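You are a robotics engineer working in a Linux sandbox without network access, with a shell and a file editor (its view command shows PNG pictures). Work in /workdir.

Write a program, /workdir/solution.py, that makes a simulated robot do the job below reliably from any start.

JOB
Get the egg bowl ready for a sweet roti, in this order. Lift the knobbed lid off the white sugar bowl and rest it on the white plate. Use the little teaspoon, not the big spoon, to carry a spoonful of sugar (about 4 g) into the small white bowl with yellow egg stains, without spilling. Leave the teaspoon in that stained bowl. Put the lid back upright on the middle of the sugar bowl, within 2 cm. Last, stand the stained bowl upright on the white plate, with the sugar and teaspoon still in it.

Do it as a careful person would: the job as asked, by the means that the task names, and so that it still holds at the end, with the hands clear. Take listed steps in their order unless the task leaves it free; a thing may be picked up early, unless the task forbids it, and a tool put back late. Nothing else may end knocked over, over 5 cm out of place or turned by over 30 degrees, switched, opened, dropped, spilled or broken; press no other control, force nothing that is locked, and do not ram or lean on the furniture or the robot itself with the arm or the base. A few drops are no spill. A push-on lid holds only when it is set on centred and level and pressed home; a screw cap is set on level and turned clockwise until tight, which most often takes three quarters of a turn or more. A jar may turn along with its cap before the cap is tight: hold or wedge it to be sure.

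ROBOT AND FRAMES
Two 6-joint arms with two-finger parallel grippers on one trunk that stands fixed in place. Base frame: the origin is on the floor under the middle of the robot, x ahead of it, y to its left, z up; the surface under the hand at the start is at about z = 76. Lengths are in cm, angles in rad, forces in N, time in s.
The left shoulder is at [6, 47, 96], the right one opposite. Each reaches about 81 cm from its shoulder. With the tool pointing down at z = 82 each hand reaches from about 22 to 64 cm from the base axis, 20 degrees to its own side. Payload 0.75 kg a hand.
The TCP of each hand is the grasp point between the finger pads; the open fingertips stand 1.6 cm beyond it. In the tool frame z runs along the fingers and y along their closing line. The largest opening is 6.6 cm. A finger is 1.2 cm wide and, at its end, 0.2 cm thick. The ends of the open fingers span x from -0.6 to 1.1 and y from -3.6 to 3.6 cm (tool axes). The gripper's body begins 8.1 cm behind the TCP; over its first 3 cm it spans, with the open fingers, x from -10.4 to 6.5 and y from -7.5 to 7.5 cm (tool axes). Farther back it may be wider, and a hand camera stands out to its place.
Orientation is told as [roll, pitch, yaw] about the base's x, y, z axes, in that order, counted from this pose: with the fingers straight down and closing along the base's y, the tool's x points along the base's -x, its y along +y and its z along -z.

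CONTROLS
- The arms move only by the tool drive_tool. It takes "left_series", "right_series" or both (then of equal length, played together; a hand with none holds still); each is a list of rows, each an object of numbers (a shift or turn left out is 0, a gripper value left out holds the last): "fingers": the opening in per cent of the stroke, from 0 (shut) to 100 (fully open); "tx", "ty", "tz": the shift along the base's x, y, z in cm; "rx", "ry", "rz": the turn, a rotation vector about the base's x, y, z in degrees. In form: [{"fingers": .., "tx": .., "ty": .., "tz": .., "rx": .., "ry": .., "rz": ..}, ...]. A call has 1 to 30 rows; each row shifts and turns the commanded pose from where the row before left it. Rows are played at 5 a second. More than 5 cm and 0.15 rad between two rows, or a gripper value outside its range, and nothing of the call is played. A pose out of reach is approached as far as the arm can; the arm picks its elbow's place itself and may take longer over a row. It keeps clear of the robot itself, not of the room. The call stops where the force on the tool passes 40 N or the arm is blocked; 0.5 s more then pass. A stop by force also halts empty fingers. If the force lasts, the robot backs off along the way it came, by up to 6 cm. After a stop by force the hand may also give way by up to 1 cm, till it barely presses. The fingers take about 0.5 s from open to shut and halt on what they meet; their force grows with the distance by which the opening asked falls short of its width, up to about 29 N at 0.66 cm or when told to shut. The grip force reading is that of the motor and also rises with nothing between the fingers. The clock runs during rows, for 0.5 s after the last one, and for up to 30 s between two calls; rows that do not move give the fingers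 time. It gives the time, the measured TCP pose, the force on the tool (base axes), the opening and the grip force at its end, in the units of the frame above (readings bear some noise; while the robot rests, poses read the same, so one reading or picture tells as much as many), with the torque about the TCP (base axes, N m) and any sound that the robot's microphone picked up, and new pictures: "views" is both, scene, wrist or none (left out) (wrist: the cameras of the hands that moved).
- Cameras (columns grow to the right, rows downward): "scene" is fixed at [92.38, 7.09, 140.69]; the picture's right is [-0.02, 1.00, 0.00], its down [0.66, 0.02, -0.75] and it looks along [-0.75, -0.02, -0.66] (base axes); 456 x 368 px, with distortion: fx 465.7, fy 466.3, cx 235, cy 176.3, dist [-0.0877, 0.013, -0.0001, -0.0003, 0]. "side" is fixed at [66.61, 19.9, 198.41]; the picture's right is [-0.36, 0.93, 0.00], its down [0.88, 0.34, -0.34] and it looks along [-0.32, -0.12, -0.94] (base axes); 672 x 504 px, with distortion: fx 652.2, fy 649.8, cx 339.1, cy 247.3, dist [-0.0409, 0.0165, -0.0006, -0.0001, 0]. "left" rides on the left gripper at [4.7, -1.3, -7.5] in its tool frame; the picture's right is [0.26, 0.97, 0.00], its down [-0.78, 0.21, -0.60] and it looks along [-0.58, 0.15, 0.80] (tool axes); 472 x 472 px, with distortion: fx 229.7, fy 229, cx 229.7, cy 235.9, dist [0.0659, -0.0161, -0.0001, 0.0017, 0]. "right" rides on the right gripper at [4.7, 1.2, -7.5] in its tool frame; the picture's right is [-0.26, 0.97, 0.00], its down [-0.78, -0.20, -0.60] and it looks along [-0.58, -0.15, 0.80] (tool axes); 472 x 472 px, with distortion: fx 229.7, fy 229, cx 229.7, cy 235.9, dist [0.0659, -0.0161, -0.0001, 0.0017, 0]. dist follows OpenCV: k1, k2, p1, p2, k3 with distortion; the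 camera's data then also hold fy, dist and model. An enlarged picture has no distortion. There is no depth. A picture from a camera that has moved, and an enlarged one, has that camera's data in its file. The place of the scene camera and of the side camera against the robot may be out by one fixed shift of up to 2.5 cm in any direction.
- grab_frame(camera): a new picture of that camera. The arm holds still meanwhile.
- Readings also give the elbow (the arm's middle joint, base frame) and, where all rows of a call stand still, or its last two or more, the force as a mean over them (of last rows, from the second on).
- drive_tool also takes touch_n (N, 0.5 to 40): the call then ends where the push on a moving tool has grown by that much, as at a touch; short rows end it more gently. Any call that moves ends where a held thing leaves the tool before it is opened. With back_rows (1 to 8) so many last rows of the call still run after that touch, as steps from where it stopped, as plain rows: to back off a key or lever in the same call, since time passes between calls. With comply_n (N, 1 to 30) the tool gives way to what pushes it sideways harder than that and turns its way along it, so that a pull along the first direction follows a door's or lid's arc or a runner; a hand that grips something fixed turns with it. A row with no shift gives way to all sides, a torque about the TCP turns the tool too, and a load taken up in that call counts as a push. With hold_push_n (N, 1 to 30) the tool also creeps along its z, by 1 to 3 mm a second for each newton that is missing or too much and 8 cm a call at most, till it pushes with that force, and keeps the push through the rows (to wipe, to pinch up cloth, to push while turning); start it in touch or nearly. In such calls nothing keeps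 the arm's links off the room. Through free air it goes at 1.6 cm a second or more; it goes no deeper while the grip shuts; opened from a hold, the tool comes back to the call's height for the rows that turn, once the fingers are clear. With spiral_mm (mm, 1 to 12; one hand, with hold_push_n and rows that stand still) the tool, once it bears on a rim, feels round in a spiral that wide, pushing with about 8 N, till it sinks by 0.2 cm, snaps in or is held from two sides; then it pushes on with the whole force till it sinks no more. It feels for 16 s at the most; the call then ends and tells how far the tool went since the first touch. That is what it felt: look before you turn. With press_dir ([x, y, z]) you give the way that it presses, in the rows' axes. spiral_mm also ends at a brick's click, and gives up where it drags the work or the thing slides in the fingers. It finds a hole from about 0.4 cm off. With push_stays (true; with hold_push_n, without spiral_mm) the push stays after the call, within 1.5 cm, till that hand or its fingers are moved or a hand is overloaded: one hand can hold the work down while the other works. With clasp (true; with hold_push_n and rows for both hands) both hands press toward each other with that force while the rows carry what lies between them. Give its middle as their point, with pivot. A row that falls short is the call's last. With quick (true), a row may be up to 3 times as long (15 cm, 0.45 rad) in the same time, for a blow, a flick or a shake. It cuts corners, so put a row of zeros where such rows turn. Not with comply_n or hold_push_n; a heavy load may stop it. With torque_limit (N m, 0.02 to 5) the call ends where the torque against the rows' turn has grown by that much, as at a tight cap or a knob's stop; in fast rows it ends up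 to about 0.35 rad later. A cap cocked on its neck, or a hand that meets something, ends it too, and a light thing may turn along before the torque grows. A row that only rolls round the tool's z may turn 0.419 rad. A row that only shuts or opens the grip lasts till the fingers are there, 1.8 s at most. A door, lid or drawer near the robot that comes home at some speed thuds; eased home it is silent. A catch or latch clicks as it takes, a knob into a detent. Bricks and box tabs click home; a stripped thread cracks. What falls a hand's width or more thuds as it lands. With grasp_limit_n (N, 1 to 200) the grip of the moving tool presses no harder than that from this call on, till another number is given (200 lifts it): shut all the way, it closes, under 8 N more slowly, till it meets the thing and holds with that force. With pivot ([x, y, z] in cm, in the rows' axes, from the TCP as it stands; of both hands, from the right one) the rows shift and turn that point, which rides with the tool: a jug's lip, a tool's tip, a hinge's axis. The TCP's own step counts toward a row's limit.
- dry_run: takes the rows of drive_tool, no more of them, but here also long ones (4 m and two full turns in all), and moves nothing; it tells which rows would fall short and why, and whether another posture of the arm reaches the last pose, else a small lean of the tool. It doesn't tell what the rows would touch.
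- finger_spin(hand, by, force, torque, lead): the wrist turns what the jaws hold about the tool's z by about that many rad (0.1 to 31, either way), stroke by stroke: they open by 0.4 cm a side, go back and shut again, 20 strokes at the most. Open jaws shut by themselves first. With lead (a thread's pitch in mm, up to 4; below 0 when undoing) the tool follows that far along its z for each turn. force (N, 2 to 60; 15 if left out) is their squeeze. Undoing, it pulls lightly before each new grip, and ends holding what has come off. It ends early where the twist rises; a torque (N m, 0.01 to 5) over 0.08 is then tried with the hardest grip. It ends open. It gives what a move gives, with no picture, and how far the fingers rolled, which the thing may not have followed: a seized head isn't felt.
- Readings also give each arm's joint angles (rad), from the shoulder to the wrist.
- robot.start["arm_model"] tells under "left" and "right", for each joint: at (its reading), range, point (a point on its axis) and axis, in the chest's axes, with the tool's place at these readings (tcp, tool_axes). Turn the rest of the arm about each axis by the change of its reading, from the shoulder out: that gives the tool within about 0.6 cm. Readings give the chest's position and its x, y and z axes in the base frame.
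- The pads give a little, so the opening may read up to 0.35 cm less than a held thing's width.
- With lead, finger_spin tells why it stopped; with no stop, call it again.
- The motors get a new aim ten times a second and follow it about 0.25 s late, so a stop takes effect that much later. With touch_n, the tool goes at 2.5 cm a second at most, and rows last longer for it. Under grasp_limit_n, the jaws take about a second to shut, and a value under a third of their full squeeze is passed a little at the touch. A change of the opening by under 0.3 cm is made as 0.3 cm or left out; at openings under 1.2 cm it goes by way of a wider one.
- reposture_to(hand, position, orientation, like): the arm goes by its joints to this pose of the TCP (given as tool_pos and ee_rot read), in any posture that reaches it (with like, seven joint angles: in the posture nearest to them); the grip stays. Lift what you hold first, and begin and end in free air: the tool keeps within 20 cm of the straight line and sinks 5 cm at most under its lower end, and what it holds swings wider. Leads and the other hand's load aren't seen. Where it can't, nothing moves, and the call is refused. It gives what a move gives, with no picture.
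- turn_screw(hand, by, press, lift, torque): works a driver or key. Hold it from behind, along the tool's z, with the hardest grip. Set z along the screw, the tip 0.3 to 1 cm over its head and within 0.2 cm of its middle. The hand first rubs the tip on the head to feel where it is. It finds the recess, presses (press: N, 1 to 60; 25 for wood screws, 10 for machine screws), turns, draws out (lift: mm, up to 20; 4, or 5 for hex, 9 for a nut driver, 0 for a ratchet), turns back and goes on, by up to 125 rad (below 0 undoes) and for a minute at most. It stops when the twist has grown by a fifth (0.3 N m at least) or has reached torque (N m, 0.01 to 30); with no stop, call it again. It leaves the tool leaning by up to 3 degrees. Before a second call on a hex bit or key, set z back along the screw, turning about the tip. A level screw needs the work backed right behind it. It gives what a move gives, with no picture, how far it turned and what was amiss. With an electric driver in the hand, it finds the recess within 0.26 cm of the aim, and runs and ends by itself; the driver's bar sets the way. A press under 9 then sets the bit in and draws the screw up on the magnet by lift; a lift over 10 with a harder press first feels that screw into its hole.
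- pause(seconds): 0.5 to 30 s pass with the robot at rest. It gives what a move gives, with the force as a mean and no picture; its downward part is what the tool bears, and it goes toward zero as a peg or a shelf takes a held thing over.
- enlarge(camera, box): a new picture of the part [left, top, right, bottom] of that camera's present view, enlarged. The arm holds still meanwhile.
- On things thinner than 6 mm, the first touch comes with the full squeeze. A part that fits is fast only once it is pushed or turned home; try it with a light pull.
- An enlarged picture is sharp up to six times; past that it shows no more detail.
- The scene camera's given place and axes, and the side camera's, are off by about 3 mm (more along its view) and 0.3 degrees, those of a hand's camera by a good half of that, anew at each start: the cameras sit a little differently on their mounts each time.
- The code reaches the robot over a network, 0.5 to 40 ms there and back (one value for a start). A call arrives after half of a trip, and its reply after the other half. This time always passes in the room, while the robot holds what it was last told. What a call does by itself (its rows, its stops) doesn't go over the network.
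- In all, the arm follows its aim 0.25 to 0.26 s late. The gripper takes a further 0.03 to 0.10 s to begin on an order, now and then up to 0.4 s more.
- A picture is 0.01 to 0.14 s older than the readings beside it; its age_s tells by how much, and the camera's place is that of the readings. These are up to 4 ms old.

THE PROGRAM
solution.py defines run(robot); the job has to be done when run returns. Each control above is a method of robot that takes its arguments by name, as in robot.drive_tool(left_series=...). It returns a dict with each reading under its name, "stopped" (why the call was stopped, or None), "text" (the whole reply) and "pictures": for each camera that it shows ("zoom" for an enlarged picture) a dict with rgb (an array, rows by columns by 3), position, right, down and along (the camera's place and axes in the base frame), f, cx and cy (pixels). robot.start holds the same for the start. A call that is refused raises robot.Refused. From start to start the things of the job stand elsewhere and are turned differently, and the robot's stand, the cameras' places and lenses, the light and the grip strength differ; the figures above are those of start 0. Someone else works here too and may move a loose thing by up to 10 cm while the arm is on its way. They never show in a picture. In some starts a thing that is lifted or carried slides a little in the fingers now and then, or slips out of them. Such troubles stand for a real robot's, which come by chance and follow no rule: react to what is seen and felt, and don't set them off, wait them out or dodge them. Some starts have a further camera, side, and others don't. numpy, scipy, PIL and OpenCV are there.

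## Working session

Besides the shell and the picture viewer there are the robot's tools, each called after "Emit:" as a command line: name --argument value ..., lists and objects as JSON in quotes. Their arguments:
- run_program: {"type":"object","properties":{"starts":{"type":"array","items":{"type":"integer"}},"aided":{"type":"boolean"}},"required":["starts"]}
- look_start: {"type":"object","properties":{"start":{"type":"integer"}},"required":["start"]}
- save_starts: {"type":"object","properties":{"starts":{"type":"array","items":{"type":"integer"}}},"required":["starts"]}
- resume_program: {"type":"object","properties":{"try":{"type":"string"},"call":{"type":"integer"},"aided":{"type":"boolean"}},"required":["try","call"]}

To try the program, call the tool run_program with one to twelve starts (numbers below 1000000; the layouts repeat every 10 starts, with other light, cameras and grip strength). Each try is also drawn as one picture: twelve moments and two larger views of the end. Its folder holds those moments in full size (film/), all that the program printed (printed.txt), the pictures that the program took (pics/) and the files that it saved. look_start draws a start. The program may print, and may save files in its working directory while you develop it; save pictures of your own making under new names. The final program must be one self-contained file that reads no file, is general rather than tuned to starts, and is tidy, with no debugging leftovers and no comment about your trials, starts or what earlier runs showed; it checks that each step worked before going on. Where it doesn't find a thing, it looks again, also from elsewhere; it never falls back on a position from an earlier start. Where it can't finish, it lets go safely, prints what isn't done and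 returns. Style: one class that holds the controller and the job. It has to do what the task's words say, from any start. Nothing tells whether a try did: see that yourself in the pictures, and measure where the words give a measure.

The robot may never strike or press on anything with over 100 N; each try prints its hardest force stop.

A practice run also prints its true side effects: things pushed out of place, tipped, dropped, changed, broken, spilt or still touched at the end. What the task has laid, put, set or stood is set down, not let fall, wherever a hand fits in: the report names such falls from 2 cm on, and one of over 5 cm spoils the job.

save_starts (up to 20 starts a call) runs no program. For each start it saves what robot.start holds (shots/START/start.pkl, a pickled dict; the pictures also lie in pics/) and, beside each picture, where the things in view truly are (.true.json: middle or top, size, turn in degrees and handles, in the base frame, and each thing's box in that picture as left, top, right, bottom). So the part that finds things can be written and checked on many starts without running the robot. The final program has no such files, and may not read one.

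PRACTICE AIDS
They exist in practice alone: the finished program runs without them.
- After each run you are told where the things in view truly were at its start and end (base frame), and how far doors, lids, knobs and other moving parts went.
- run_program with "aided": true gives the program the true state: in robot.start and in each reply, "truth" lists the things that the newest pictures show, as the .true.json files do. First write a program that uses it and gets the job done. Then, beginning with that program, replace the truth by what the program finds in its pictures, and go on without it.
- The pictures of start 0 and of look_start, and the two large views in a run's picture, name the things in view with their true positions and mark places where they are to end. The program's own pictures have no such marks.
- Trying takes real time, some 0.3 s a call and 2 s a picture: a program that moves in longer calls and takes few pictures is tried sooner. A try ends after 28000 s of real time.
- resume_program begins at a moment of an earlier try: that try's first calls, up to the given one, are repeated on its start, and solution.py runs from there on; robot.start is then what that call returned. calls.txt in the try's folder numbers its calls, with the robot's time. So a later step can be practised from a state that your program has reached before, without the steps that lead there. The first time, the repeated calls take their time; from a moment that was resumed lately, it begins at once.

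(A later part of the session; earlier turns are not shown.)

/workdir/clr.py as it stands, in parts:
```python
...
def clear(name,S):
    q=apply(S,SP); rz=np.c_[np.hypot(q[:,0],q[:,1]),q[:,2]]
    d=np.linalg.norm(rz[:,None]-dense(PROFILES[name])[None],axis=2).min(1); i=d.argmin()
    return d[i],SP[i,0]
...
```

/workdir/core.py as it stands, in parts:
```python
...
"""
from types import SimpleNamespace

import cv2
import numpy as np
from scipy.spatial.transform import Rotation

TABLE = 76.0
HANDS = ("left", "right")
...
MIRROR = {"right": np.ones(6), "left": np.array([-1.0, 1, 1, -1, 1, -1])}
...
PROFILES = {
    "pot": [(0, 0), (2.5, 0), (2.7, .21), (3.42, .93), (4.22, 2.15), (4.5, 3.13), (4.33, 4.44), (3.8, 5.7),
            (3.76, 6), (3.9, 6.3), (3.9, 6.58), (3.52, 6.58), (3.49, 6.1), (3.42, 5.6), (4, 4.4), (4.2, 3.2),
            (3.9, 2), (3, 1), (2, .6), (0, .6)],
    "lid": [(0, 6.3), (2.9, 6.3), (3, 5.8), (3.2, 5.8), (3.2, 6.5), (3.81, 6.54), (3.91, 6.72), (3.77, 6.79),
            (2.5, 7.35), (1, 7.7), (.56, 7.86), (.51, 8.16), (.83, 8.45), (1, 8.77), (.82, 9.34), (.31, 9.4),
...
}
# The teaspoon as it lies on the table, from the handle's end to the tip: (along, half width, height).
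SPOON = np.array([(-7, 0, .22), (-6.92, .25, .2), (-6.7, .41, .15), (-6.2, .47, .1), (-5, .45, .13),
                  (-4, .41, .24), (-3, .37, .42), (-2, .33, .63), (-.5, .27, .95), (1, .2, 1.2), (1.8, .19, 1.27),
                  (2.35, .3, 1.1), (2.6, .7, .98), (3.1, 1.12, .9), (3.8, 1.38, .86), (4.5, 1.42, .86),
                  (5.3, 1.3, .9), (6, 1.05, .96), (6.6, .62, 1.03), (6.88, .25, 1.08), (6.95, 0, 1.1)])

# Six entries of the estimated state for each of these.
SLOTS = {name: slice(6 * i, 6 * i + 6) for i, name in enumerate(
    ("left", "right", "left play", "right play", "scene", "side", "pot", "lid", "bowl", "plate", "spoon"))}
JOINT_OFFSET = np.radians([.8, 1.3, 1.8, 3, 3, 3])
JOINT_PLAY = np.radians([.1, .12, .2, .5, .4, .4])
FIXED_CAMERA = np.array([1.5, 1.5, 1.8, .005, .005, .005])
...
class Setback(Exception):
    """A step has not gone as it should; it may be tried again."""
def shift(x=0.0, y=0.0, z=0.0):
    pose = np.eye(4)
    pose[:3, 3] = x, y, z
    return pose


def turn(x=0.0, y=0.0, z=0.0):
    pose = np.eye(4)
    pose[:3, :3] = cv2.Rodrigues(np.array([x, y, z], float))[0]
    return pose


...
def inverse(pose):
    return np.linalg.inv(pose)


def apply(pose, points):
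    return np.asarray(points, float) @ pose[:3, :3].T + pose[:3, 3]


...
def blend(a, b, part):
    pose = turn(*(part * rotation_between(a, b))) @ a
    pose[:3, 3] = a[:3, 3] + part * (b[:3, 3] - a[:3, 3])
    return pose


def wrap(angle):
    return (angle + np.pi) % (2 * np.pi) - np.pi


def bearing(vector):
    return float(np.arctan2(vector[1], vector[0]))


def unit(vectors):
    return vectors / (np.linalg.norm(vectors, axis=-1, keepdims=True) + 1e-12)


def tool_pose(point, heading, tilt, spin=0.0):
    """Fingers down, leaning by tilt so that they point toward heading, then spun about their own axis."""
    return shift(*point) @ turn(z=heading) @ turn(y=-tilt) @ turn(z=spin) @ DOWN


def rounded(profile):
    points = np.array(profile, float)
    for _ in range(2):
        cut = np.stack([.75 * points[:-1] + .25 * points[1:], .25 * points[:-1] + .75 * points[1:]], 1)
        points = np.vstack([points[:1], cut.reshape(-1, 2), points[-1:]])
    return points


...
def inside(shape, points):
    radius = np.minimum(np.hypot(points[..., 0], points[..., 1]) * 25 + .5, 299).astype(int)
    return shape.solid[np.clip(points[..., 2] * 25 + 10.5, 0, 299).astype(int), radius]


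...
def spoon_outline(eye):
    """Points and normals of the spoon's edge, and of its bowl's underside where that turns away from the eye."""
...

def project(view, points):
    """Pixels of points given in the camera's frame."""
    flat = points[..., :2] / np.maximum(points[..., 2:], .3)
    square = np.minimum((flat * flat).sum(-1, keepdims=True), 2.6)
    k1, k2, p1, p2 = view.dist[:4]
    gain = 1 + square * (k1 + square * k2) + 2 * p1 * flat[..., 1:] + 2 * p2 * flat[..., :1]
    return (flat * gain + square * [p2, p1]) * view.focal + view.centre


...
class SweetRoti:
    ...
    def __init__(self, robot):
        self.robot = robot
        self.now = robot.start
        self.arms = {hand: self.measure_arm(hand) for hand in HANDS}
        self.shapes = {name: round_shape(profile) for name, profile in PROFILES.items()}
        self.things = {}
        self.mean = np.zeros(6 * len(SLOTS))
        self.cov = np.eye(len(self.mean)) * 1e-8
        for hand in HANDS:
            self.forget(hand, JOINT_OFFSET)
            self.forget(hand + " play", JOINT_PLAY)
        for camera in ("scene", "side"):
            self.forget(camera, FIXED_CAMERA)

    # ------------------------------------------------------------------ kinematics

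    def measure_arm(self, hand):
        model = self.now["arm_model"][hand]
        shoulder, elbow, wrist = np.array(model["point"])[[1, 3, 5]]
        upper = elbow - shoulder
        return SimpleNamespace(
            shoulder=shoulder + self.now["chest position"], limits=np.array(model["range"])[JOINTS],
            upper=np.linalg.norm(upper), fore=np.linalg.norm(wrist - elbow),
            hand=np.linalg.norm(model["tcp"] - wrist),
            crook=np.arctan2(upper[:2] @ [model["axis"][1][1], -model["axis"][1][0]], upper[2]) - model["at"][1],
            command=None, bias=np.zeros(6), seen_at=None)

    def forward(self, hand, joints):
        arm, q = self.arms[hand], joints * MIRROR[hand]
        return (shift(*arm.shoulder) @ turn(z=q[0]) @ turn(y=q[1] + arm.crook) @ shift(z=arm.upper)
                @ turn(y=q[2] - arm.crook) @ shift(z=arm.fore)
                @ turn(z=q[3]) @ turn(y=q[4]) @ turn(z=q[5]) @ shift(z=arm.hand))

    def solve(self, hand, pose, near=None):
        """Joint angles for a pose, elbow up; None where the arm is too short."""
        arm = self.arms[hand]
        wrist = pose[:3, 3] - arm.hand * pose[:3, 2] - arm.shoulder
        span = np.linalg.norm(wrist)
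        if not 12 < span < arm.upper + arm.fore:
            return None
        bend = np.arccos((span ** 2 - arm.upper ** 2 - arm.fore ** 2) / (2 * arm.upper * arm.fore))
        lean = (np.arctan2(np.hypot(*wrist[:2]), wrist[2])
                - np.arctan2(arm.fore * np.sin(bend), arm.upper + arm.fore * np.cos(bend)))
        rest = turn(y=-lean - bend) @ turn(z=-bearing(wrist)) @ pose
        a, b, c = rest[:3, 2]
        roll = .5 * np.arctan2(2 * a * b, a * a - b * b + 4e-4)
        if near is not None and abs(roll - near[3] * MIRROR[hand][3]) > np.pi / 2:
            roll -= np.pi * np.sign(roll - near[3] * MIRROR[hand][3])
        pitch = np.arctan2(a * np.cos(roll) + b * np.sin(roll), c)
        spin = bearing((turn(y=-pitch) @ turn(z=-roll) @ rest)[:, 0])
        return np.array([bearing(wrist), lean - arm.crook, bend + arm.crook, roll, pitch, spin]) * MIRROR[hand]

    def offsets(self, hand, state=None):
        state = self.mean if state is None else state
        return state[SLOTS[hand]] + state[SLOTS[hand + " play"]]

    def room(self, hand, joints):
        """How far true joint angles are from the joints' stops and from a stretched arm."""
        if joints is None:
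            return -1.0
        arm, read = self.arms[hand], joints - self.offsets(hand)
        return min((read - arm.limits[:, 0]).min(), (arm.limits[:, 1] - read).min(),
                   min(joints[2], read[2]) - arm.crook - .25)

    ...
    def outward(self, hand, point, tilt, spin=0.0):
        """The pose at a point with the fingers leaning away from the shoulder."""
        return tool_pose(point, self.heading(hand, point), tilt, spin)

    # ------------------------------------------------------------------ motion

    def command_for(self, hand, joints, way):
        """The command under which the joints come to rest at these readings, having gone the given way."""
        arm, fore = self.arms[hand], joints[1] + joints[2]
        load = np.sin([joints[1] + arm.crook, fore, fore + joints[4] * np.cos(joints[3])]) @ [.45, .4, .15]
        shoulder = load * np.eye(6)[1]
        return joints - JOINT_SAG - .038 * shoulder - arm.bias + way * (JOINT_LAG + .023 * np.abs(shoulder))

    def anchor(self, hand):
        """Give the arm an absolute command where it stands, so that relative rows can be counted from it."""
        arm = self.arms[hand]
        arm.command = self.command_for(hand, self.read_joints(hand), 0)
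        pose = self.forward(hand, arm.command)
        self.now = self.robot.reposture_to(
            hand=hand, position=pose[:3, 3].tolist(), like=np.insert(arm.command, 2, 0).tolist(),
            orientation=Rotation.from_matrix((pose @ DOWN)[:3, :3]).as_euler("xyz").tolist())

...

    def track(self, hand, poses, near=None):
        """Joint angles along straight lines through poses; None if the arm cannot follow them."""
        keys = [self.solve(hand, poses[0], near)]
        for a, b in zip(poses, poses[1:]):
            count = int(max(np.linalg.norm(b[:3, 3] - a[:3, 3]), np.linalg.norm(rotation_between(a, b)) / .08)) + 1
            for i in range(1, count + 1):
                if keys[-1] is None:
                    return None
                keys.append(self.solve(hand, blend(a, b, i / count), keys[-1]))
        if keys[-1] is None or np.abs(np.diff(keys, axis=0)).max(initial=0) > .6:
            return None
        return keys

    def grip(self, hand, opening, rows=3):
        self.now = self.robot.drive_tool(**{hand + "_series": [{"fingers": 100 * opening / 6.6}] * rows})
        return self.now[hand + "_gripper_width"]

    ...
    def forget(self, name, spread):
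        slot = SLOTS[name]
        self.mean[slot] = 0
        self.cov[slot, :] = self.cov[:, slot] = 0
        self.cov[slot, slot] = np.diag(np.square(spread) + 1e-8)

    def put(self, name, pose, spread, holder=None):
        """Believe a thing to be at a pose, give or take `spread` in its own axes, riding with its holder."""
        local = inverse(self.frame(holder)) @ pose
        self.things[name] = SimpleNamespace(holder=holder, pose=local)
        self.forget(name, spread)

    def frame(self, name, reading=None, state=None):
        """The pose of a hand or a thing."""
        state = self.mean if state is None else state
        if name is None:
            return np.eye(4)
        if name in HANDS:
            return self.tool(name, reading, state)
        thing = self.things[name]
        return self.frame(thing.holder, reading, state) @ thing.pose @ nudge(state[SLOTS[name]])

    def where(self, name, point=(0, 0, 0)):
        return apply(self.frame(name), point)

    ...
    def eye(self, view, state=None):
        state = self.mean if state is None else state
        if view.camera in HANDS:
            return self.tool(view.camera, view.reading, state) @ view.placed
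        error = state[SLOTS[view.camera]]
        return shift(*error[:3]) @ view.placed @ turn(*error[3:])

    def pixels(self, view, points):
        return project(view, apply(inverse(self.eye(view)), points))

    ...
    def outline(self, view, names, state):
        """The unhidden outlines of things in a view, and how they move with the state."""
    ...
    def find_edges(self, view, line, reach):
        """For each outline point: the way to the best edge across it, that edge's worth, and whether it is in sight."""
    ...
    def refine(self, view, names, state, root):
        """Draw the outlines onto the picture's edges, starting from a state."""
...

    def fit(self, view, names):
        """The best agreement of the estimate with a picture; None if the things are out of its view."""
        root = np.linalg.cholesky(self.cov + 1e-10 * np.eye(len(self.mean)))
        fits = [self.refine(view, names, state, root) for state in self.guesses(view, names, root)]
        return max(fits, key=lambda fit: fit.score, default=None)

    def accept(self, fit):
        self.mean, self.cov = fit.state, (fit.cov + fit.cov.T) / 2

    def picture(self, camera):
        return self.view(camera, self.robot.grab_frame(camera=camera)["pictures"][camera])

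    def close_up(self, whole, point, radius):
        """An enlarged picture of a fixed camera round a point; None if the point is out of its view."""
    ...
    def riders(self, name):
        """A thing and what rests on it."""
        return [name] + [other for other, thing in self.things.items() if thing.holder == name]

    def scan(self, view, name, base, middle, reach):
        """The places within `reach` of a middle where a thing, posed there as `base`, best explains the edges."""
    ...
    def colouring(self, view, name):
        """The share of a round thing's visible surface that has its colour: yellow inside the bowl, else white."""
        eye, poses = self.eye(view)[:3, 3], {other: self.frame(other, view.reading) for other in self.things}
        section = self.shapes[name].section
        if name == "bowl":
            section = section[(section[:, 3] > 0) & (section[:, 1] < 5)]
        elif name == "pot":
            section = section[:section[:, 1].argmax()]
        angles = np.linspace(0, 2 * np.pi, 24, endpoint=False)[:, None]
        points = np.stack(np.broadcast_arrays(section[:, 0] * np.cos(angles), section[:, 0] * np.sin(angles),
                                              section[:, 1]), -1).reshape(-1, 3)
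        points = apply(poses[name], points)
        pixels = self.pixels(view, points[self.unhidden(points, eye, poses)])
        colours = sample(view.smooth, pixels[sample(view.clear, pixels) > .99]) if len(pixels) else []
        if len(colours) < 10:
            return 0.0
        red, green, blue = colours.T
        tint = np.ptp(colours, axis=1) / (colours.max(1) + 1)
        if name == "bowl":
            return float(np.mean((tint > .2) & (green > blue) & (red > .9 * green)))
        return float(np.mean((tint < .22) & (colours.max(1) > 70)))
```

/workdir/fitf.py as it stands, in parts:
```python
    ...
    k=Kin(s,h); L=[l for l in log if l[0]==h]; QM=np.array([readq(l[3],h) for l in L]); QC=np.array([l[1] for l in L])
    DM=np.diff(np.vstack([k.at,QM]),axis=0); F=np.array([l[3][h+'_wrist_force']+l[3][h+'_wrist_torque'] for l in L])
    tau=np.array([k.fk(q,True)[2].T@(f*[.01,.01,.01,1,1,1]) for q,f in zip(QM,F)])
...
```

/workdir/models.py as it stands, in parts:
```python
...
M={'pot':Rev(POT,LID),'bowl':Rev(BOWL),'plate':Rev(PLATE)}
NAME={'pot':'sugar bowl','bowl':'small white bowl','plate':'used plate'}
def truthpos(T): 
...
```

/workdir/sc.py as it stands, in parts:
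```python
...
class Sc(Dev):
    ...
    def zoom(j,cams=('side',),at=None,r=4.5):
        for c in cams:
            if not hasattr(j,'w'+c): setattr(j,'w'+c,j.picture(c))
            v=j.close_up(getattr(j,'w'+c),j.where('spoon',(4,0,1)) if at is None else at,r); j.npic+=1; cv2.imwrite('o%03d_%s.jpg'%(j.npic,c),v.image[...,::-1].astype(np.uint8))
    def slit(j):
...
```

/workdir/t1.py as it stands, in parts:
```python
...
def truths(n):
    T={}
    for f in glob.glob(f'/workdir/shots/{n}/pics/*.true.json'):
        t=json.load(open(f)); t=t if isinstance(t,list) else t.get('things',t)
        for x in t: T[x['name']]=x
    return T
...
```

```bash
cd /workdir && cp core.py core_v1.py && python - <<'EOF'
s=open('core.py').read()
s=s.replace('''from types import SimpleNamespace
''','''from functools import partial
from itertools import product
from types import SimpleNamespace
''').replace('''from scipy.spatial.transform''','''from scipy.spatial import cKDTree
from scipy.spatial.transform''')
s=s.replace('''# Six entries of the estimated''','''SPOON_TIP = np.array([7, 0, 1.1])
BIG_SPOON = np.diag([1.21, 1.31, 1, 1])
LABELS = {"pot": "sugar bowl", "lid": "lid", "bowl": "egg bowl", "plate": "plate", "spoon": "teaspoon"}
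# The height of each thing's underside in its own frame, and of the seat that a support offers it.
FOOT = {"pot": 0, "lid": 5.8, "bowl": 0, "plate": 0, "spoon": 0}
SEAT = {"pot": 5.8, "plate": .6, None: 0}
WORK_MIDDLE = np.array([42, 3, TABLE])

# The spoon's way through the sugar: (its tip beyond the pot's axis, the tip's height, pitch in degrees).
SCOOP_HOVER = (1.5, 8.5, 35)
SCOOP_STEEP = np.array([(1.6, 6, 45), (.4, 3.6, 55.5), (.75, 1.45, 56), (2.15, 1.35, 48.5)])
SCOOP_FLAT = np.array([(1.9, 6, 36), (2, 3.6, 42), (2.3, 2.2, 44), (2.8, 1.7, 43.5)])
SCOOP_OUT = [(3, 2.05, 41), (3.2, 3, 34), (3.1, 4, 27), (2.7, 5, 21), (2.3, 6.3, 10), (2.3, 7.5, 0), (2.3, 9, -3)]

# Boxes round the gripper in the tool frame: x from and to, width beyond the opening, z from and to.
GRIPPER_BODY = (-10.4, 6.5, 7.5, -22, -8.1)
FINGER_BOXES = ((-2, 2.9, 4.2, -8.1, -4.5), (-1.3, 2, 2.2, -4.5, -1.5), (-.6, 1.1, .8, -1.5, 1.6))
DECK_EDGE = np.array([(18.5, y, z) for y in range(-58, 59, 2) for z in (78, 81, 84.5)])

# Six entries of the estimated''')
s=s.replace('''JOINT_PLAY = ''','''SLIDE = np.array([.15, .02, .15, .01, .05, .01])
JOINT_PLAY = ''')
s=s.replace('''def project(view''','''def surface(profile):
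    """Points all over a round thing, about a centimetre apart at most."""
    section = rounded(profile)
    way = np.r_[0, np.cumsum(np.linalg.norm(np.diff(section, axis=0), axis=1))]
    radius, height = (np.interp(np.arange(0, way[-1], .5), way, column) for column in section.T)
    angles = np.linspace(0, 2 * np.pi, 48, endpoint=False)[:, None]
    return np.stack(np.broadcast_arrays(radius * np.cos(angles), radius * np.sin(angles), height), -1).reshape(-1, 3)


def upright(pose):
    return shift(*pose[:3, 3]) @ turn(z=bearing(pose[:, 0]))


def spoon_pose(centre, heading, ahead, height, pitch, roll=0.0):
    """The spoon with its tip so far ahead of a vessel's axis and so high; pitch and roll in degrees."""
    return (shift(*centre) @ turn(z=heading) @ shift(ahead, 0, height) @ turn(y=np.radians(pitch))
            @ turn(x=np.radians(roll)) @ shift(*-SPOON_TIP))


def between(points, step):
    """Points along a chain of straight lines, about a step apart."""
    points = np.array(points, float)
    parts = [np.linspace(a, b, int(np.abs(b - a).max() / step) + 2)[1:] for a, b in zip(points, points[1:])]
    return np.vstack([points[:1], *parts])


def project(view''')
# IK: make up for the error near the straight wrist
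a=s.index('    def solve('); b=s.index('    def offsets(')
s=s[:a]+'''    def solve(self, hand, pose, near=None):
        """Joint angles for a pose, elbow up; None where the arm is too short.

        Near a straight wrist the fingers' direction gives a little, so that the forearm need not whirl.
        """
        arm, pointing = self.arms[hand], pose[:3, 2]
        for _ in range(2):
            wrist = pose[:3, 3] - arm.hand * pointing - arm.shoulder
            span = np.linalg.norm(wrist)
            if not 12 < span < arm.upper + arm.fore:
                return None
            bend = np.arccos((span ** 2 - arm.upper ** 2 - arm.fore ** 2) / (2 * arm.upper * arm.fore))
            lean = (np.arctan2(np.hypot(*wrist[:2]), wrist[2])
                    - np.arctan2(arm.fore * np.sin(bend), arm.upper + arm.fore * np.cos(bend)))
            forearm = turn(z=bearing(wrist)) @ turn(y=lean + bend)
            a, b, c = (forearm.T @ pose)[:3, 2]
            roll = .5 * np.arctan2(2 * a * b, a * a - b * b + 6e-4)
            if near is not None and abs(roll - near[3] * MIRROR[hand][3]) > 2:
                roll -= np.pi * np.sign(roll - near[3] * MIRROR[hand][3])
            pitch = np.arctan2(a * np.cos(roll) + b * np.sin(roll), c)
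            palm = forearm @ turn(z=roll) @ turn(y=pitch)
            pointing = palm[:3, 2]
        spin = bearing((palm.T @ pose)[:, 0])
        return np.array([bearing(wrist), lean - arm.crook, bend + arm.crook, roll, pitch, spin]) * MIRROR[hand]

'''+s[b:]
s=s.replace('''        return tool_pose(point, self.heading(hand, point), tilt, spin)
''','''        return tool_pose(point, self.heading(hand, point), tilt, spin)

    def aim(self, hand, local, target, tilt, spin=0.0):
        """The outward pose that brings a point of the tool frame to a target."""
        point = np.array(target, float)
        for _ in range(6):
            point = point + target - apply(self.outward(hand, point, tilt, spin), local)
        return self.outward(hand, point, tilt, spin)

    def chain(self, hand, poses, near=None):
        """Joint angles for poses that follow each other closely; None if the arm cannot pass through them."""
        keys = []
        for pose in poses:
            near = self.solve(hand, pose, near)
            if self.room(hand, near) < 0 or (keys and np.abs(near - keys[-1]).max() > 1.5):
                return None
            keys.append(near)
        return keys
''')
a=s.index('    def track('); b=s.index('    def grip(')
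s=s[:a]+s[b:]
s=s.replace('''        self.things = {}
''','''        self.surfaces = {name: surface(profile) for name, profile in PROFILES.items()}
        self.surfaces["spoon"] = spoon_outline(np.array([0, 60, 20]))[0]
        self.things = {}
        self.table_points = []
        self.grips = {}
        self.sugar = "pot"
''')
s=s.replace('''            self.forget(camera, FIXED_CAMERA)
''','''            self.forget(camera, FIXED_CAMERA)
        self.fixed = [self.view(camera, picture) for camera, picture in robot.start["pictures"].items()
                      if camera in ("scene", "side")]
''')
s=s.replace("command=None, bias=np.zeros(6), seen_at=None)","command=None, bias=np.zeros(6), seen_at=None, sighted=False)")
s=s.replace('''    def frame(self, name''','''    def loosen(self, name, spread, about=None):
        """Allow for a thing having moved by `spread`, given in the axes of the pose `about`."""
        local = np.eye(4) if about is None else inverse(self.frame(name)) @ about
        axes = local[:3, :3]
        ways = np.block([[axes, np.cross(local[:3, 3], axes.T).T], [np.zeros((3, 3)), axes]]) * spread
        self.cov[SLOTS[name], SLOTS[name]] += ways @ ways.T

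    def frame(self, name''')
a=s.index('        section = self.shapes[name].section\n        if name == "bowl"'); b=s.index('        pixels = self.pixels(view, points[self.unh')
s=s[:a]+'''        points = self.surfaces[name][::3]
        if name == "bowl":
            points = points[(points[:, 2] < 5) & inside(self.shapes[name], points - [0, 0, .2])]
        elif name == "pot":
            points = points[~inside(self.shapes[name], points * [1.04, 1.04, 1])]
        points = apply(poses[name], points)
'''+s[b:]
s+='''
    def observe(self, view):
        """Correct the estimate by a picture. Returns the things that it shows where they are believed to be."""
        for hand, grip in self.grips.items():
            self.loosen(grip.name, SLIDE, self.tool(hand))
        names = list(self.things)
        while names:
            fit = self.fit(view, names)
            if fit is None:
                break
            astray = [name for name in names if fit.points[name] > 10 and fit.match[name] < .28]
            if not astray:
                seen = {name for name in names if fit.points[name] > 15 and fit.match[name] > SURE[name]}
                if seen:
                    self.accept(fit)
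                if view.camera in HANDS and any(self.things[name].holder not in HANDS for name in seen):
                    self.arms[view.camera].sighted = True
                return seen
            names = [name for name in names if name not in astray]
        return set()

    def hideouts(self, name):
        """Where a thing may be: (its pose there, round which point, how far off, how unsure, on what)."""
        flat, askew = [.4, .4, .01, 0, 0, .05 * (name == "spoon")], [.4, .4, .3, .08, .08, .05 * (name == "spoon")]
        if name not in self.things:
            return [(np.eye(4), WORK_MIDDLE, 40, flat, None)]
        last = upright(self.frame(name))
        base, middle = turn(z=bearing(last[:, 0])) @ shift(z=-FOOT[name]), np.r_[last[:2, 3], TABLE]
        places = [(base, middle, 16, flat, None)]
        if name in ("lid", "bowl"):
            places.append((shift(z=SEAT["plate"]) @ base, self.where("plate"), 2, flat, "plate"))
            places.append((shift(z=1.3) @ base, self.where("plate"), 6, askew, "plate"))
        if name == "lid":
            places.append((np.eye(4), self.where("pot"), 1, askew, "pot"))
        if name == "spoon":
            places += [(spoon_pose((0, 0, 0), 0, *lean), self.where(vessel), 1, askew, vessel)
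                       for vessel, lean in (("bowl", (2, 1.4, 33)), ("pot", (2.2, 2.5, 39)))]
        return places

    def find(self, view, name):
        """Search a picture for a thing and take up its new place. Returns whether it was found."""
        things, mean, cov = dict(self.things), self.mean.copy(), self.cov.copy()
        hideouts, found = self.hideouts(name), []
        if name == "pot" and "lid" not in self.things:
            self.put("lid", np.eye(4), [.08, .08, .02, .005, .005, 0])
            self.things["lid"].holder = "pot"
        places = [(score, pose, spread, holder) for base, middle, reach, spread, holder in hideouts
                  for score, pose in self.scan(view, name, base, middle, reach)[:4]]
        for score, pose, spread, holder in sorted(places, key=lambda place: -place[0])[:5]:
            self.put(name, pose, spread, holder)
            fit = self.fit(view, [part for part in self.riders(name) if part == name or part in self.shapes])
            if fit is None or fit.sight[name] < .4:
                continue
            match = sum(fit.match[part] * fit.points[part] for part in fit.match) / sum(fit.points.values())
            before, self.mean = self.mean, fit.state
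            if match > FOUND[name] and self.passes_for(view, name, score):
                found.append((match * fit.sight[name] ** .3, fit.state, self.frame(name), spread, holder))
            self.mean = before
        if not found:
            self.things, self.mean, self.cov = things, mean, cov
            return False
        _, state, pose, spread, holder = max(found, key=lambda item: item[0])
        prior, self.mean = self.mean, state
        self.put(name, pose, np.maximum(spread, [.5, .5, 0, 0, 0, 0] if holder else [4, 4, 0, 0, 0, 0]), holder)
        state, self.mean = self.mean, prior
        self.mean[SLOTS[name]] = 0
        self.accept(self.refine(view, [name], state, self.root()))
        return True

    def passes_for(self, view, name, score):
        """Whether a candidate has the thing's colour; for the teaspoon, whether it is not the big spoon."""
        if name != "spoon":
            return self.colouring(view, name) > .6
        big = self.scan(view, name, BIG_SPOON, np.r_[self.where(name)[:2], TABLE], 3)
        return not big or big[0][0] < score

    def lookout(self, hand, point, distance=30):
        """Joint angles from which a hand's camera looks at a point, as steeply as the arm's reach allows."""
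        ray = np.array([4.7, 0, -7.5]) + distance * np.array([-.26, 0, .965])
        for tilt in np.radians([0, 10, 20, 30, 40, 50]):
            joints = self.solve(hand, self.aim(hand, ray, point, tilt))
            if self.room(hand, joints) > .3:
                return joints
        return None

    def close_ups(self, point, radius=15):
        for whole in self.fixed:
            view = self.close_up(whole, point, radius)
            if view:
                yield view

    def views_of(self, point, hands, radius=15):
        """Pictures of a place from wherever they can be had: the fixed cameras, then the free hands."""
        yield from self.close_ups(point, radius)
        hands = sorted(hands, key=lambda hand: np.linalg.norm(point - self.arms[hand].shoulder))
        for offset, hand in product(([0, 0, 0], [-3, 10, 0], [-3, -10, 0], [0, 25, 0], [0, -22, 0]), hands):
            joints = self.lookout(hand, point + offset)
            if hand not in self.grips and joints is not None and self.make_way(hand, joints):
                self.travel(hand, joints)
                yield self.picture(hand)

    def confirm(self, name, views):
        """Go through pictures until one shows a thing. Returns whether it had to be searched for."""
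        for view in views:
            if name in self.observe(view):
                return False
            if name in self.things and self.things[name].holder in HANDS:
                self.loosen(name, 4 * SLIDE, self.tool(self.things[name].holder))
                if name in self.observe(view):
                    return False
            elif self.find(view, name):
                return True
        raise Setback("the %s was not found" % LABELS[name])

    def locate(self, name):
        known = name in self.things
        point = self.where(name, (0, 0, FOOT[name] + 1)) if known else WORK_MIDDLE
        moved = self.confirm(name, self.views_of(point, HANDS, 17 if known else 36))
        if not known or self.things[name].holder is None:
            feet = [(-6.2, 0, 0), (4.6, 0, 0)] if name == "spoon" else [(0, 0, 0)]
            self.table_points += [self.where(name, foot)[:2] for foot in feet]
        return moved

    def watch(self, hand, *names):
        """Look with a hand's camera, and with the fixed ones for what it misses; nothing may have been moved."""
        view = self.picture(hand)
        seen = self.observe(view)
        for name in names:
            if name not in seen:
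                if name not in self.held() and self.find(view, name) or self.confirm(name, self.close_ups(
                        self.where(name, (0, 0, FOOT[name] + 1)))):
                    raise Setback("the %s has been moved" % LABELS[name])

    def sight_in(self, hand):
        """Let a hand's camera see known things from well above, which tells where the hand truly is."""
        names = sorted(self.things, key=lambda name: np.linalg.norm(self.where(name) - self.arms[hand].shoulder))
        for name, distance in product(names, (30, 25)):
            joints = self.lookout(hand, self.where(name, (0, 0, FOOT[name])), distance)
            if not self.arms[hand].sighted and joints is not None and self.make_way(hand, joints):
                self.travel(hand, joints)
                self.observe(self.picture(hand))
        if not self.arms[hand].sighted:
            raise Setback("the %s hand's camera shows nothing known" % hand)

    # ------------------------------------------------------------------ planning

    def held(self):
        return {grip.name for grip in self.grips.values()}

    def cloud(self, without=()):
        """Points on the things and on the robot's own deck."""
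        return np.vstack([DECK_EDGE, *(apply(self.frame(name), self.surfaces[name])
                                       for name in self.things if name not in without)])

    def clearance(self, hand, keys, opening, touching=()):
        """The least gap round the gripper along joint angles; its fingers may come near the things it is touching."""
        others, everything = self.cloud({*touching, *self.held()}), self.cloud(self.held())
        boxes = [(GRIPPER_BODY, everything)] + [
            ((x0, x1, opening / 2 + y, z0, z1), others) for x0, x1, y, z0, z1 in FINGER_BOXES]
        least = 5.0
        for joints in keys:
            pose = self.forward(hand, joints)
            for (x0, x1, y, z0, z1), points in boxes:
                low, high = np.array([x0, -y, z0]), np.array([x1, y, z1])
                local = apply(inverse(pose), points)
                least = min(least, np.maximum(low - local, local - high).max(1).min())
                if z1 < -2 or not touching:
                    least = min(least, apply(pose, list(product(*zip(low, high))))[:, 2].min() - TABLE)
        return least

    def load_gap(self, name, poses):
        """The least gap between a thing at these poses and the other things."""
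        tree = cKDTree(self.cloud(self.riders(name)))
        return min(tree.query(apply(pose, self.surfaces[name][::2]), distance_upper_bound=3)[0].min() for pose in poses)

    def ease(self, hand, keys, opening, touching):
        """How comfortable joint angles are, by reach and by clearance; below zero if they will not do."""
        if keys is None or min(self.room(hand, joints) for joints in keys) < .02:
            return -1.0
        gap = self.clearance(hand, keys, opening, touching)
        return -1.0 if gap < .3 else min(.45, *(self.room(hand, joints) for joints in keys)) + .15 * min(gap, 1.5)

    def lid_grasp(self, hand, tilt):
        return self.aim(hand, (.27, 0, .55), self.where("lid", (0, 0, 8.8)), tilt)

    def rim_grasp(self, hand, tilt, spin, swing):
        heading = self.heading(hand, self.where("bowl")) + swing
        wall = self.where("bowl") + apply(turn(z=heading), (-5.42, 0, 4.55))
        return tool_pose(wall, heading, tilt, spin) @ shift(-.27, 0, -1.0)

    def handle_grasp(self, along, tilt, spin=0.0):
        """The fingers on the edges of the spoon's handle, as deep as the table lets them go."""
        height = np.interp(along, SPOON[:, 0], SPOON[:, 2])
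        pose = tool_pose((along, 0, height), 0, tilt, spin) @ shift(-.27, 0, -1.2)
        lowest = apply(pose, [(.8, 0, 1.55), (-.23, 0, 1.55)])[:, 2].min()
        return self.frame("spoon") @ pose @ shift(z=lowest / np.cos(tilt))

    def approach(self, grasp):
        """Poses on the way to a grasp."""
        return [shift(z=8) @ grasp @ shift(z=-3), grasp @ shift(z=-4), grasp @ shift(z=-1.5), grasp]

    def level(self, hand, held, spin, point, target, pitch=0.0):
        """The outward pose that brings a point of a held thing to a target, the thing level or pitched by so much."""
        up = turn(z=-spin)[:3, :3] @ held[:3, :3] @ [-np.sin(pitch), 0, np.cos(pitch)]
        twist = up[0] * up[1] / (up[0] ** 2 + .02)
        tilt = np.arctan2(-up[0] * np.hypot(1, twist), -up[2])
        return self.aim(hand, apply(held, point), target, tilt, spin + np.arctan(twist))

    def in_hand(self, hand):
        return inverse(self.tool(hand)) @ self.frame(self.grips[hand].name)

    def standing(self, hand, name, held, spin, foot):
        return self.level(hand, held, spin, (0, 0, FOOT[name]), foot)

    def seat(self, support):
        """The point on which a thing is to stand: on another thing, or as given on the table."""
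        return self.where(support, (0, 0, SEAT[support])) if isinstance(support, str) else support

    def plan_move(self, name, support):
        """The easiest way for one hand to take the lid or the bowl and stand it on a support, if there is one."""
        if name == "lid":
            options = [(hand, partial(self.lid_grasp, hand, tilt), 0.0, .1 * tilt)
                       for hand, tilt in product(HANDS, np.radians(np.arange(22, 65, 6)))]
        else:
            options = [(hand, partial(self.rim_grasp, hand, tilt, spin, swing), spin,
                        1.5 * tilt + .2 * abs(swing) + .03 * (spin * MIRROR[hand][0] > 0))
                       for hand, tilt, spin, swing in product(HANDS, np.radians([18, 25, 32]), (np.pi / 2, -np.pi / 2),
                                                              (0, .6, -.6))]
        best = None
        for hand, grasp, spin, cost in options:
            held = inverse(grasp()) @ self.frame(name)
            down = self.chain(hand, [self.standing(hand, name, held, spin, self.seat(support))])
            pick = self.chain(hand, self.approach(grasp()))
            ease = self.ease(hand, down and pick and pick + down, OPENING[name], (name, *self.supports(name, support)))
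            if ease > 0 and (best is None or ease - cost > best[0]):
                best = ease - cost, hand, grasp, spin
        return best and best[1:]

    def supports(self, name, support):
        return [other for other in (self.things[name].holder, support) if isinstance(other, str)]

    def free_spots(self, name):
        """Points of the table, between those on which things were seen, that are well clear of other things."""
        hull = cv2.convexHull(np.array(self.table_points, np.float32))
        tree = cKDTree(self.cloud(self.riders(name))[:, :2])
        spots = [np.array([x, y, TABLE]) for x, y in product(np.arange(24, 62, 1.5), np.arange(-36, 40, 1.5))
                 if cv2.pointPolygonTest(hull, (x, y), True) > -.5]
        return [spot for spot in spots if tree.query(spot[:2])[0] > {"lid": 5, "bowl": 7, "spoon": 2.5}[name]]

    def plan_relay(self, name):
        """A spot on the table that both hands reach well, and a way to bring a thing there."""
        spots = sorted(self.free_spots(name), key=lambda spot: max(
            np.linalg.norm(spot - arm.shoulder) for arm in self.arms.values()))
        for spot in spots[:12]:
            plan = self.plan_move(name, spot)
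            if plan:
                return plan, spot
        raise Setback("the %s is out of reach" % LABELS[name])

    # ------------------------------------------------------------------ handling

    def raised(self, hand, joints, height):
        """The same posture with the shoulder lifted until the TCP is about this high."""
        point = self.forward(hand, joints)[:3, 3]
        angle = max(height - point[2], 0) / np.linalg.norm((point - self.arms[hand].shoulder)[:2])
        return joints + angle * np.array([0, -1, 0, 0, np.cos(joints[3]), 0])

    def travel(self, hand, goal, within=None):
        """Go to joint angles over the top of everything."""
        start = self.joints(hand)
        far = np.linalg.norm((self.forward(hand, goal) - self.tool(hand))[:2, 3]) > 5
        need = min(2.5, self.clearance(hand, [start, goal], 6.6) - .2)
        for height in TABLE + np.array([0, 14, 18, 23, 29])[int(far):]:
            keys = between([start, self.raised(hand, start, height), self.raised(hand, goal, height), goal], .08)
            poses = hand in self.grips and [self.forward(hand, joints) @ self.in_hand(hand) for joints in keys]
            if self.clearance(hand, keys, 6.6) > need and (not poses or self.load_gap(self.grips[hand].name, poses) > 1.5):
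                break
        self.go(hand, keys[1:], 4.0, within)

    def slide(self, hand, pose, speed=1.5, within=None, free=True):
        """Go straight to a pose near by."""
        start = self.tool(hand)
        count = int(np.linalg.norm(pose[:3, 3] - start[:3, 3]) / 1.5) + 1
        keys = self.chain(hand, [blend(start, pose, (i + 1) / count) for i in range(count)], self.joints(hand))
        if keys is None:
            raise Setback("the %s arm does not reach" % hand)
        self.go(hand, keys, speed, within, free)

    def park(self, hand):
        goal = self.solve(hand, self.outward(hand, np.array([25, -38 * MIRROR[hand][0], 102]), 0))
        if np.abs(goal - self.joints(hand)).max() > .15:
            self.travel(hand, goal)

    def make_way(self, hand, joints=None):
        """Park the other hand if it is free. Returns whether this hand can then go to these joint angles."""
        other = HANDS[hand == "left"]
        if other not in self.grips:
            self.park(other)
        return joints is None or np.linalg.norm((self.forward(hand, joints) - self.tool(other))[:3, 3]) > 22

    def pick(self, hand, name, grasp, spin=0.0):
        """Close in on a thing, looking at each stage, and take it."""
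        self.make_way(hand)
        self.sight_in(hand)
        keys = self.chain(hand, self.approach(grasp()))
        if keys is None:
            raise Setback("the %s is out of reach" % LABELS[name])
        self.travel(hand, keys[0])
        self.watch(hand, name)
        self.grip(hand, OPENING[name])
        for stage, within in ((1, .35), (2, .18)):
            self.slide(hand, self.approach(grasp())[stage], 2.0, within)
            self.watch(hand, name)
        if name == "spoon":
            self.slide(hand, shift(z=-.2) @ grasp(), .6, free=False)
        else:
            self.slide(hand, grasp(), .8, .18)
        tool, pose = self.tool(hand), self.frame(name)
        width = self.grip(hand, 0)
        if not WIDTHS[name][0] < width < WIDTHS[name][1]:
            self.let_go(hand, OPENING[name])
            raise Setback("the fingers missed the %s" % LABELS[name])
        aside = (inverse(tool) @ grasp())[1, 3]
        self.put(name, self.tool(hand) @ shift(y=-aside) @ inverse(tool) @ pose, np.zeros(6), hand)
        self.loosen(name, [.15, .1, .15, .04, .04, .02], self.tool(hand))
        self.grips[hand] = SimpleNamespace(name=name, spin=spin, width=width)

    def check_grip(self, hand):
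        if self.now[hand + "_gripper_width"] < .4 * self.grips[hand].width:
            raise Setback("the %s slipped out" % LABELS[self.grips[hand].name])

    def let_go(self, hand, opening):
        """Open the fingers, draw them back, and open them fully well above."""
        self.grip(hand, opening)
        self.slide(hand, self.tool(hand) @ shift(z=-3.5), free=False)
        self.go(hand, [self.raised(hand, self.joints(hand), self.tool(hand)[2, 3] + 7)])
        self.grip(hand, 6.6, 1)

    def release(self, hand, pose, spread, holder):
        """Let go of a thing that then lies at about this pose."""
        grip = self.grips.pop(hand)
        self.put(grip.name, pose, spread, holder)
        self.let_go(hand, grip.width + 1.3)

    def convey(self, hand, pose_at, goal, hover):
        """Carry a held thing, as low as is safe, to hover over a goal; pose_at gives the hand's pose for its foot."""
        name, held = self.grips[hand].name, self.in_hand(hand)
        start = self.where(name, (0, 0, FOOT[name]))
        for rise in (1.5, 2.5, 4, 6, 8, 11):
            top = max(start[2], goal[2]) + rise
            up, across = between([start, [*start[:2], top]], 1.5), between([[*start[:2], top], [*goal[:2], top]], 1.5)
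            across = np.linspace(across[0], across[-1], max(len(across), 14))
            down = between([across[-1], goal + [0, 0, hover]], 1.5)
            poses = [pose_at(point, part) for point, part in zip(across, np.linspace(0, 1, len(across)))]
            keys = self.chain(hand, [pose_at(point, 0) for point in up[1:]] + poses
                              + [pose_at(point, 1) for point in down], self.joints(hand))
            if keys and self.load_gap(name, [pose @ held for pose in poses]) > 1.2 and self.clearance(
                    hand, keys[len(up) - 1:-len(down)], 1) > 1:
                self.go(hand, keys, 2.2)
                self.check_grip(hand)
                return
        raise Setback("there is no clear way for the %s" % LABELS[name])

    def set_down(self, hand, support):
        """Carry the held lid or bowl to a support, lower it until it stands, and let go."""
        name, holder = self.grips[hand].name, support if isinstance(support, str) else None

        def pose_at(point, _=0):
            return self.standing(hand, name, self.in_hand(hand), self.grips[hand].spin, point)

        self.convey(hand, pose_at, self.seat(support), 2.5)
        for height in (2.5, 1):
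            self.go(hand, self.keys(hand, [pose_at(self.seat(support) + [0, 0, height])]), 1.2, .2)
            self.watch(hand, *filter(None, [holder]))
        self.check_grip(hand)
        self.go(hand, self.keys(hand, [pose_at(self.seat(support) + [0, 0, .9])]), .8, .15)
        self.go(hand, self.keys(hand, [pose_at(self.seat(support) - [0, 0, .25])]), .5, free=False)
        pose = upright(self.frame(name))
        pose[2, 3] = self.seat(support)[2] - FOOT[name]
        self.release(hand, pose, [.3, .3, .1, .04, .04, 0] if holder == "pot" else [.4, .4, .05, .01, .01, 0], holder)

    def keys(self, hand, poses):
        keys = self.chain(hand, poses, self.joints(hand))
        if keys is None:
            raise Setback("the %s arm does not reach" % hand)
        return keys

    def stands_on(self, name, support):
        pose = self.frame(name)
        off = np.linalg.norm(apply(pose, (0, 0, FOOT[name])) - self.seat(support))
        return off < {"pot": .7, "plate": 2.2}[support] and pose[2, 2] > np.cos(np.radians(7))

    def move(self, name, support):
        """Stand the lid or the bowl on a support, by way of the table where no one hand reaches both."""
        for _ in range(4):
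            hand, goal = self.things[name].holder, support
            self.locate(support)
            if hand not in HANDS:
                self.locate(name)
                if self.stands_on(name, support):
                    return
                plan = self.plan_move(name, support)
                if plan is None:
                    plan, goal = self.plan_relay(name)
                hand = plan[0]
                self.pick(hand, name, *plan[1:])
            self.set_down(hand, goal)
            self.observe(self.picture(hand))
        raise Setback("the %s does not stand right" % LABELS[name])

    # ------------------------------------------------------------------ the spoon

    def scoop_poses(self, held, path):
        pot = self.where("pot")
        out = turn(z=self.heading("right", pot))
        return [self.level("right", held, 0, SPOON_TIP, pot + apply(out, (ahead, 0, height)), np.radians(pitch))
                for ahead, height, pitch in path]

    def scoop_path(self, held):
        """The steepest way into the sugar that the arm reaches, and how much flatter than the best it is."""
        for flatter in (0, .25, .5, .75, 1):
            path = SCOOP_STEEP + flatter * (SCOOP_FLAT - SCOOP_STEEP)
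            keys = self.chain("right", self.scoop_poses(held, [SCOOP_HOVER, *path]))
            if keys and min(self.room("right", joints) for joints in keys) > .1:
                return path, flatter
        return None, 2

    def plan_scoop_grasp(self):
        """The easiest grasp that holds the spoon for scooping as it lies, if there is one."""
        best = None
        for tilt in np.radians([42, 48]):
            grasp = partial(self.handle_grasp, -2.8, tilt)
            keys = self.chain("right", self.approach(grasp()))
            ease = self.ease("right", keys, OPENING["spoon"], self.riders(self.things["spoon"].holder or "spoon"))
            if ease > .2:
                ease -= tilt + self.scoop_path(inverse(grasp()) @ self.frame("spoon"))[1]
                best = max(best or (ease, grasp), (ease, grasp), key=lambda option: option[0])
        return best and best[1]

    def plan_staging(self):
        """A free place on the table where the spoon would lie well for the scooping grasp."""
        spots, thing, state = self.free_spots("spoon"), self.things["spoon"], self.mean[SLOTS["spoon"]].copy()
        tree, start = cKDTree(np.array(spots)), self.where("spoon")
        places = sorted(((np.linalg.norm(spot - start) + 4 * abs(swing), shift(*spot) @ turn(z=self.heading("right", spot) + swing))
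                         for spot, swing in product(spots, (.25, .6, .9, -.25, -.6))), key=lambda place: place[0])
        try:
            self.mean[SLOTS["spoon"]] = 0
            for _, pose in places:
                if tree.query(apply(pose, [(-6, 0, 0), (-3, 0, 0), (3, 0, 0), (5.5, 0, 0)]))[0].max() < 1.1:
                    self.things["spoon"] = SimpleNamespace(holder=None, pose=pose)
                    if self.plan_scoop_grasp():
                        return pose
        finally:
            self.things["spoon"], self.mean[SLOTS["spoon"]] = thing, state
        raise Setback("there is no room to turn the teaspoon round")

    def turn_spoon(self):
        """Take the spoon by its middle and lay it down so that it points away from the right shoulder."""
        goal, start = self.plan_staging(), self.frame("spoon")
        angle = wrap(bearing(goal[:, 0]) - bearing(start[:, 0]))
        best = None
        for hand, tilt, spin, swing in product(HANDS, (0, .3, -.3), (0, np.pi), (angle, angle - 2 * np.pi * np.sign(angle))):
            grasp = partial(self.handle_grasp, -.6, tilt, spin)
            local = inverse(start) @ grasp()
            turning = [shift(*start[:3, 3] + part * (goal - start)[:3, 3] + [0, 0, 3])
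                       @ turn(z=bearing(start[:, 0]) + part * swing) @ local for part in np.linspace(0, 1, 14)]
            keys = self.chain(hand, self.approach(grasp()) + turning + [goal @ local])
            ease = self.ease(hand, keys and keys[:4] + keys[-1:], OPENING["spoon"], ["spoon"])
            if ease > 0 and (best is None or ease - .2 * abs(tilt) - .02 * abs(swing) > best[0]):
                best = ease - .2 * abs(tilt) - .02 * abs(swing), hand, grasp, spin, swing
        if best is None:
            raise Setback("the teaspoon is out of reach")
        _, hand, grasp, spin, swing = best
        self.pick(hand, "spoon", grasp, spin)
        self.grips[hand].name, first = "spoon", bearing(self.frame("spoon")[:, 0])

        def pose_at(point, part):
            return shift(*point) @ turn(z=first + part * swing) @ inverse(self.in_hand(hand))

        self.convey(hand, pose_at, goal[:3, 3], 1.2)
        self.observe(self.picture(hand))
        self.slide(hand, pose_at(goal[:3, 3] + [0, 0, .8], 1), 1.0, .2)
        self.slide(hand, pose_at(goal[:3, 3] - [0, 0, .1], 1), .5, free=False)
        pose = upright(self.frame("spoon"))
        pose[2, 3] = TABLE
        self.release(hand, pose, [.4, .3, .01, 0, 0, .05], None)

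    def take_spoon(self):
        for _ in range(3):
            self.locate("spoon")
            grasp = self.plan_scoop_grasp()
            if grasp:
                self.pick("right", "spoon", grasp)
                self.slide("right", shift(z=4) @ self.tool("right"))
                self.check_grip("right")
                return
            self.turn_spoon()
        raise Setback("the teaspoon does not lie well")

    def follow_scoop(self, path, speed, within=None, free=True):
        poses = self.scoop_poses(self.in_hand("right"), between(np.array(path) / [1, 1, 8], .5) * [1, 1, 8])
        self.go("right", self.keys("right", poses), speed, within, free)
        self.check_grip("right")

    def look_at_spoon(self, vessel):
        """Make sure of the held spoon and of a vessel under it. Returns the close-ups that show the spoon."""
        self.observe(self.picture("right"))
        views = list(self.close_ups(self.where("spoon", (4, 0, -2))))
        seen = [self.observe(view) for view in views]
        if not any("spoon" in names for names in seen):
            self.confirm("spoon", self.views_of(self.where("spoon", (4, 0, 0)), ["left"]))
        if not any(vessel in names for names in seen) and self.locate(vessel):
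            raise Setback("the %s has been moved" % LABELS[vessel])
        return [view for view, names in zip(views, seen) if "spoon" in names]

    def scoop(self):
        self.locate("pot")
        self.travel("right", self.keys("right", self.scoop_poses(self.in_hand("right"), [(0, 14, 20)]))[0])
        self.watch("right", "pot")
        self.follow_scoop([SCOOP_HOVER], 2.0, .3)
        self.look_at_spoon("pot")
        path = self.scoop_path(self.in_hand("right"))[0]
        if path is None:
            raise Setback("the sugar bowl is out of reach")
        self.follow_scoop([SCOOP_HOVER, *path[:2]], 1.5, .2)
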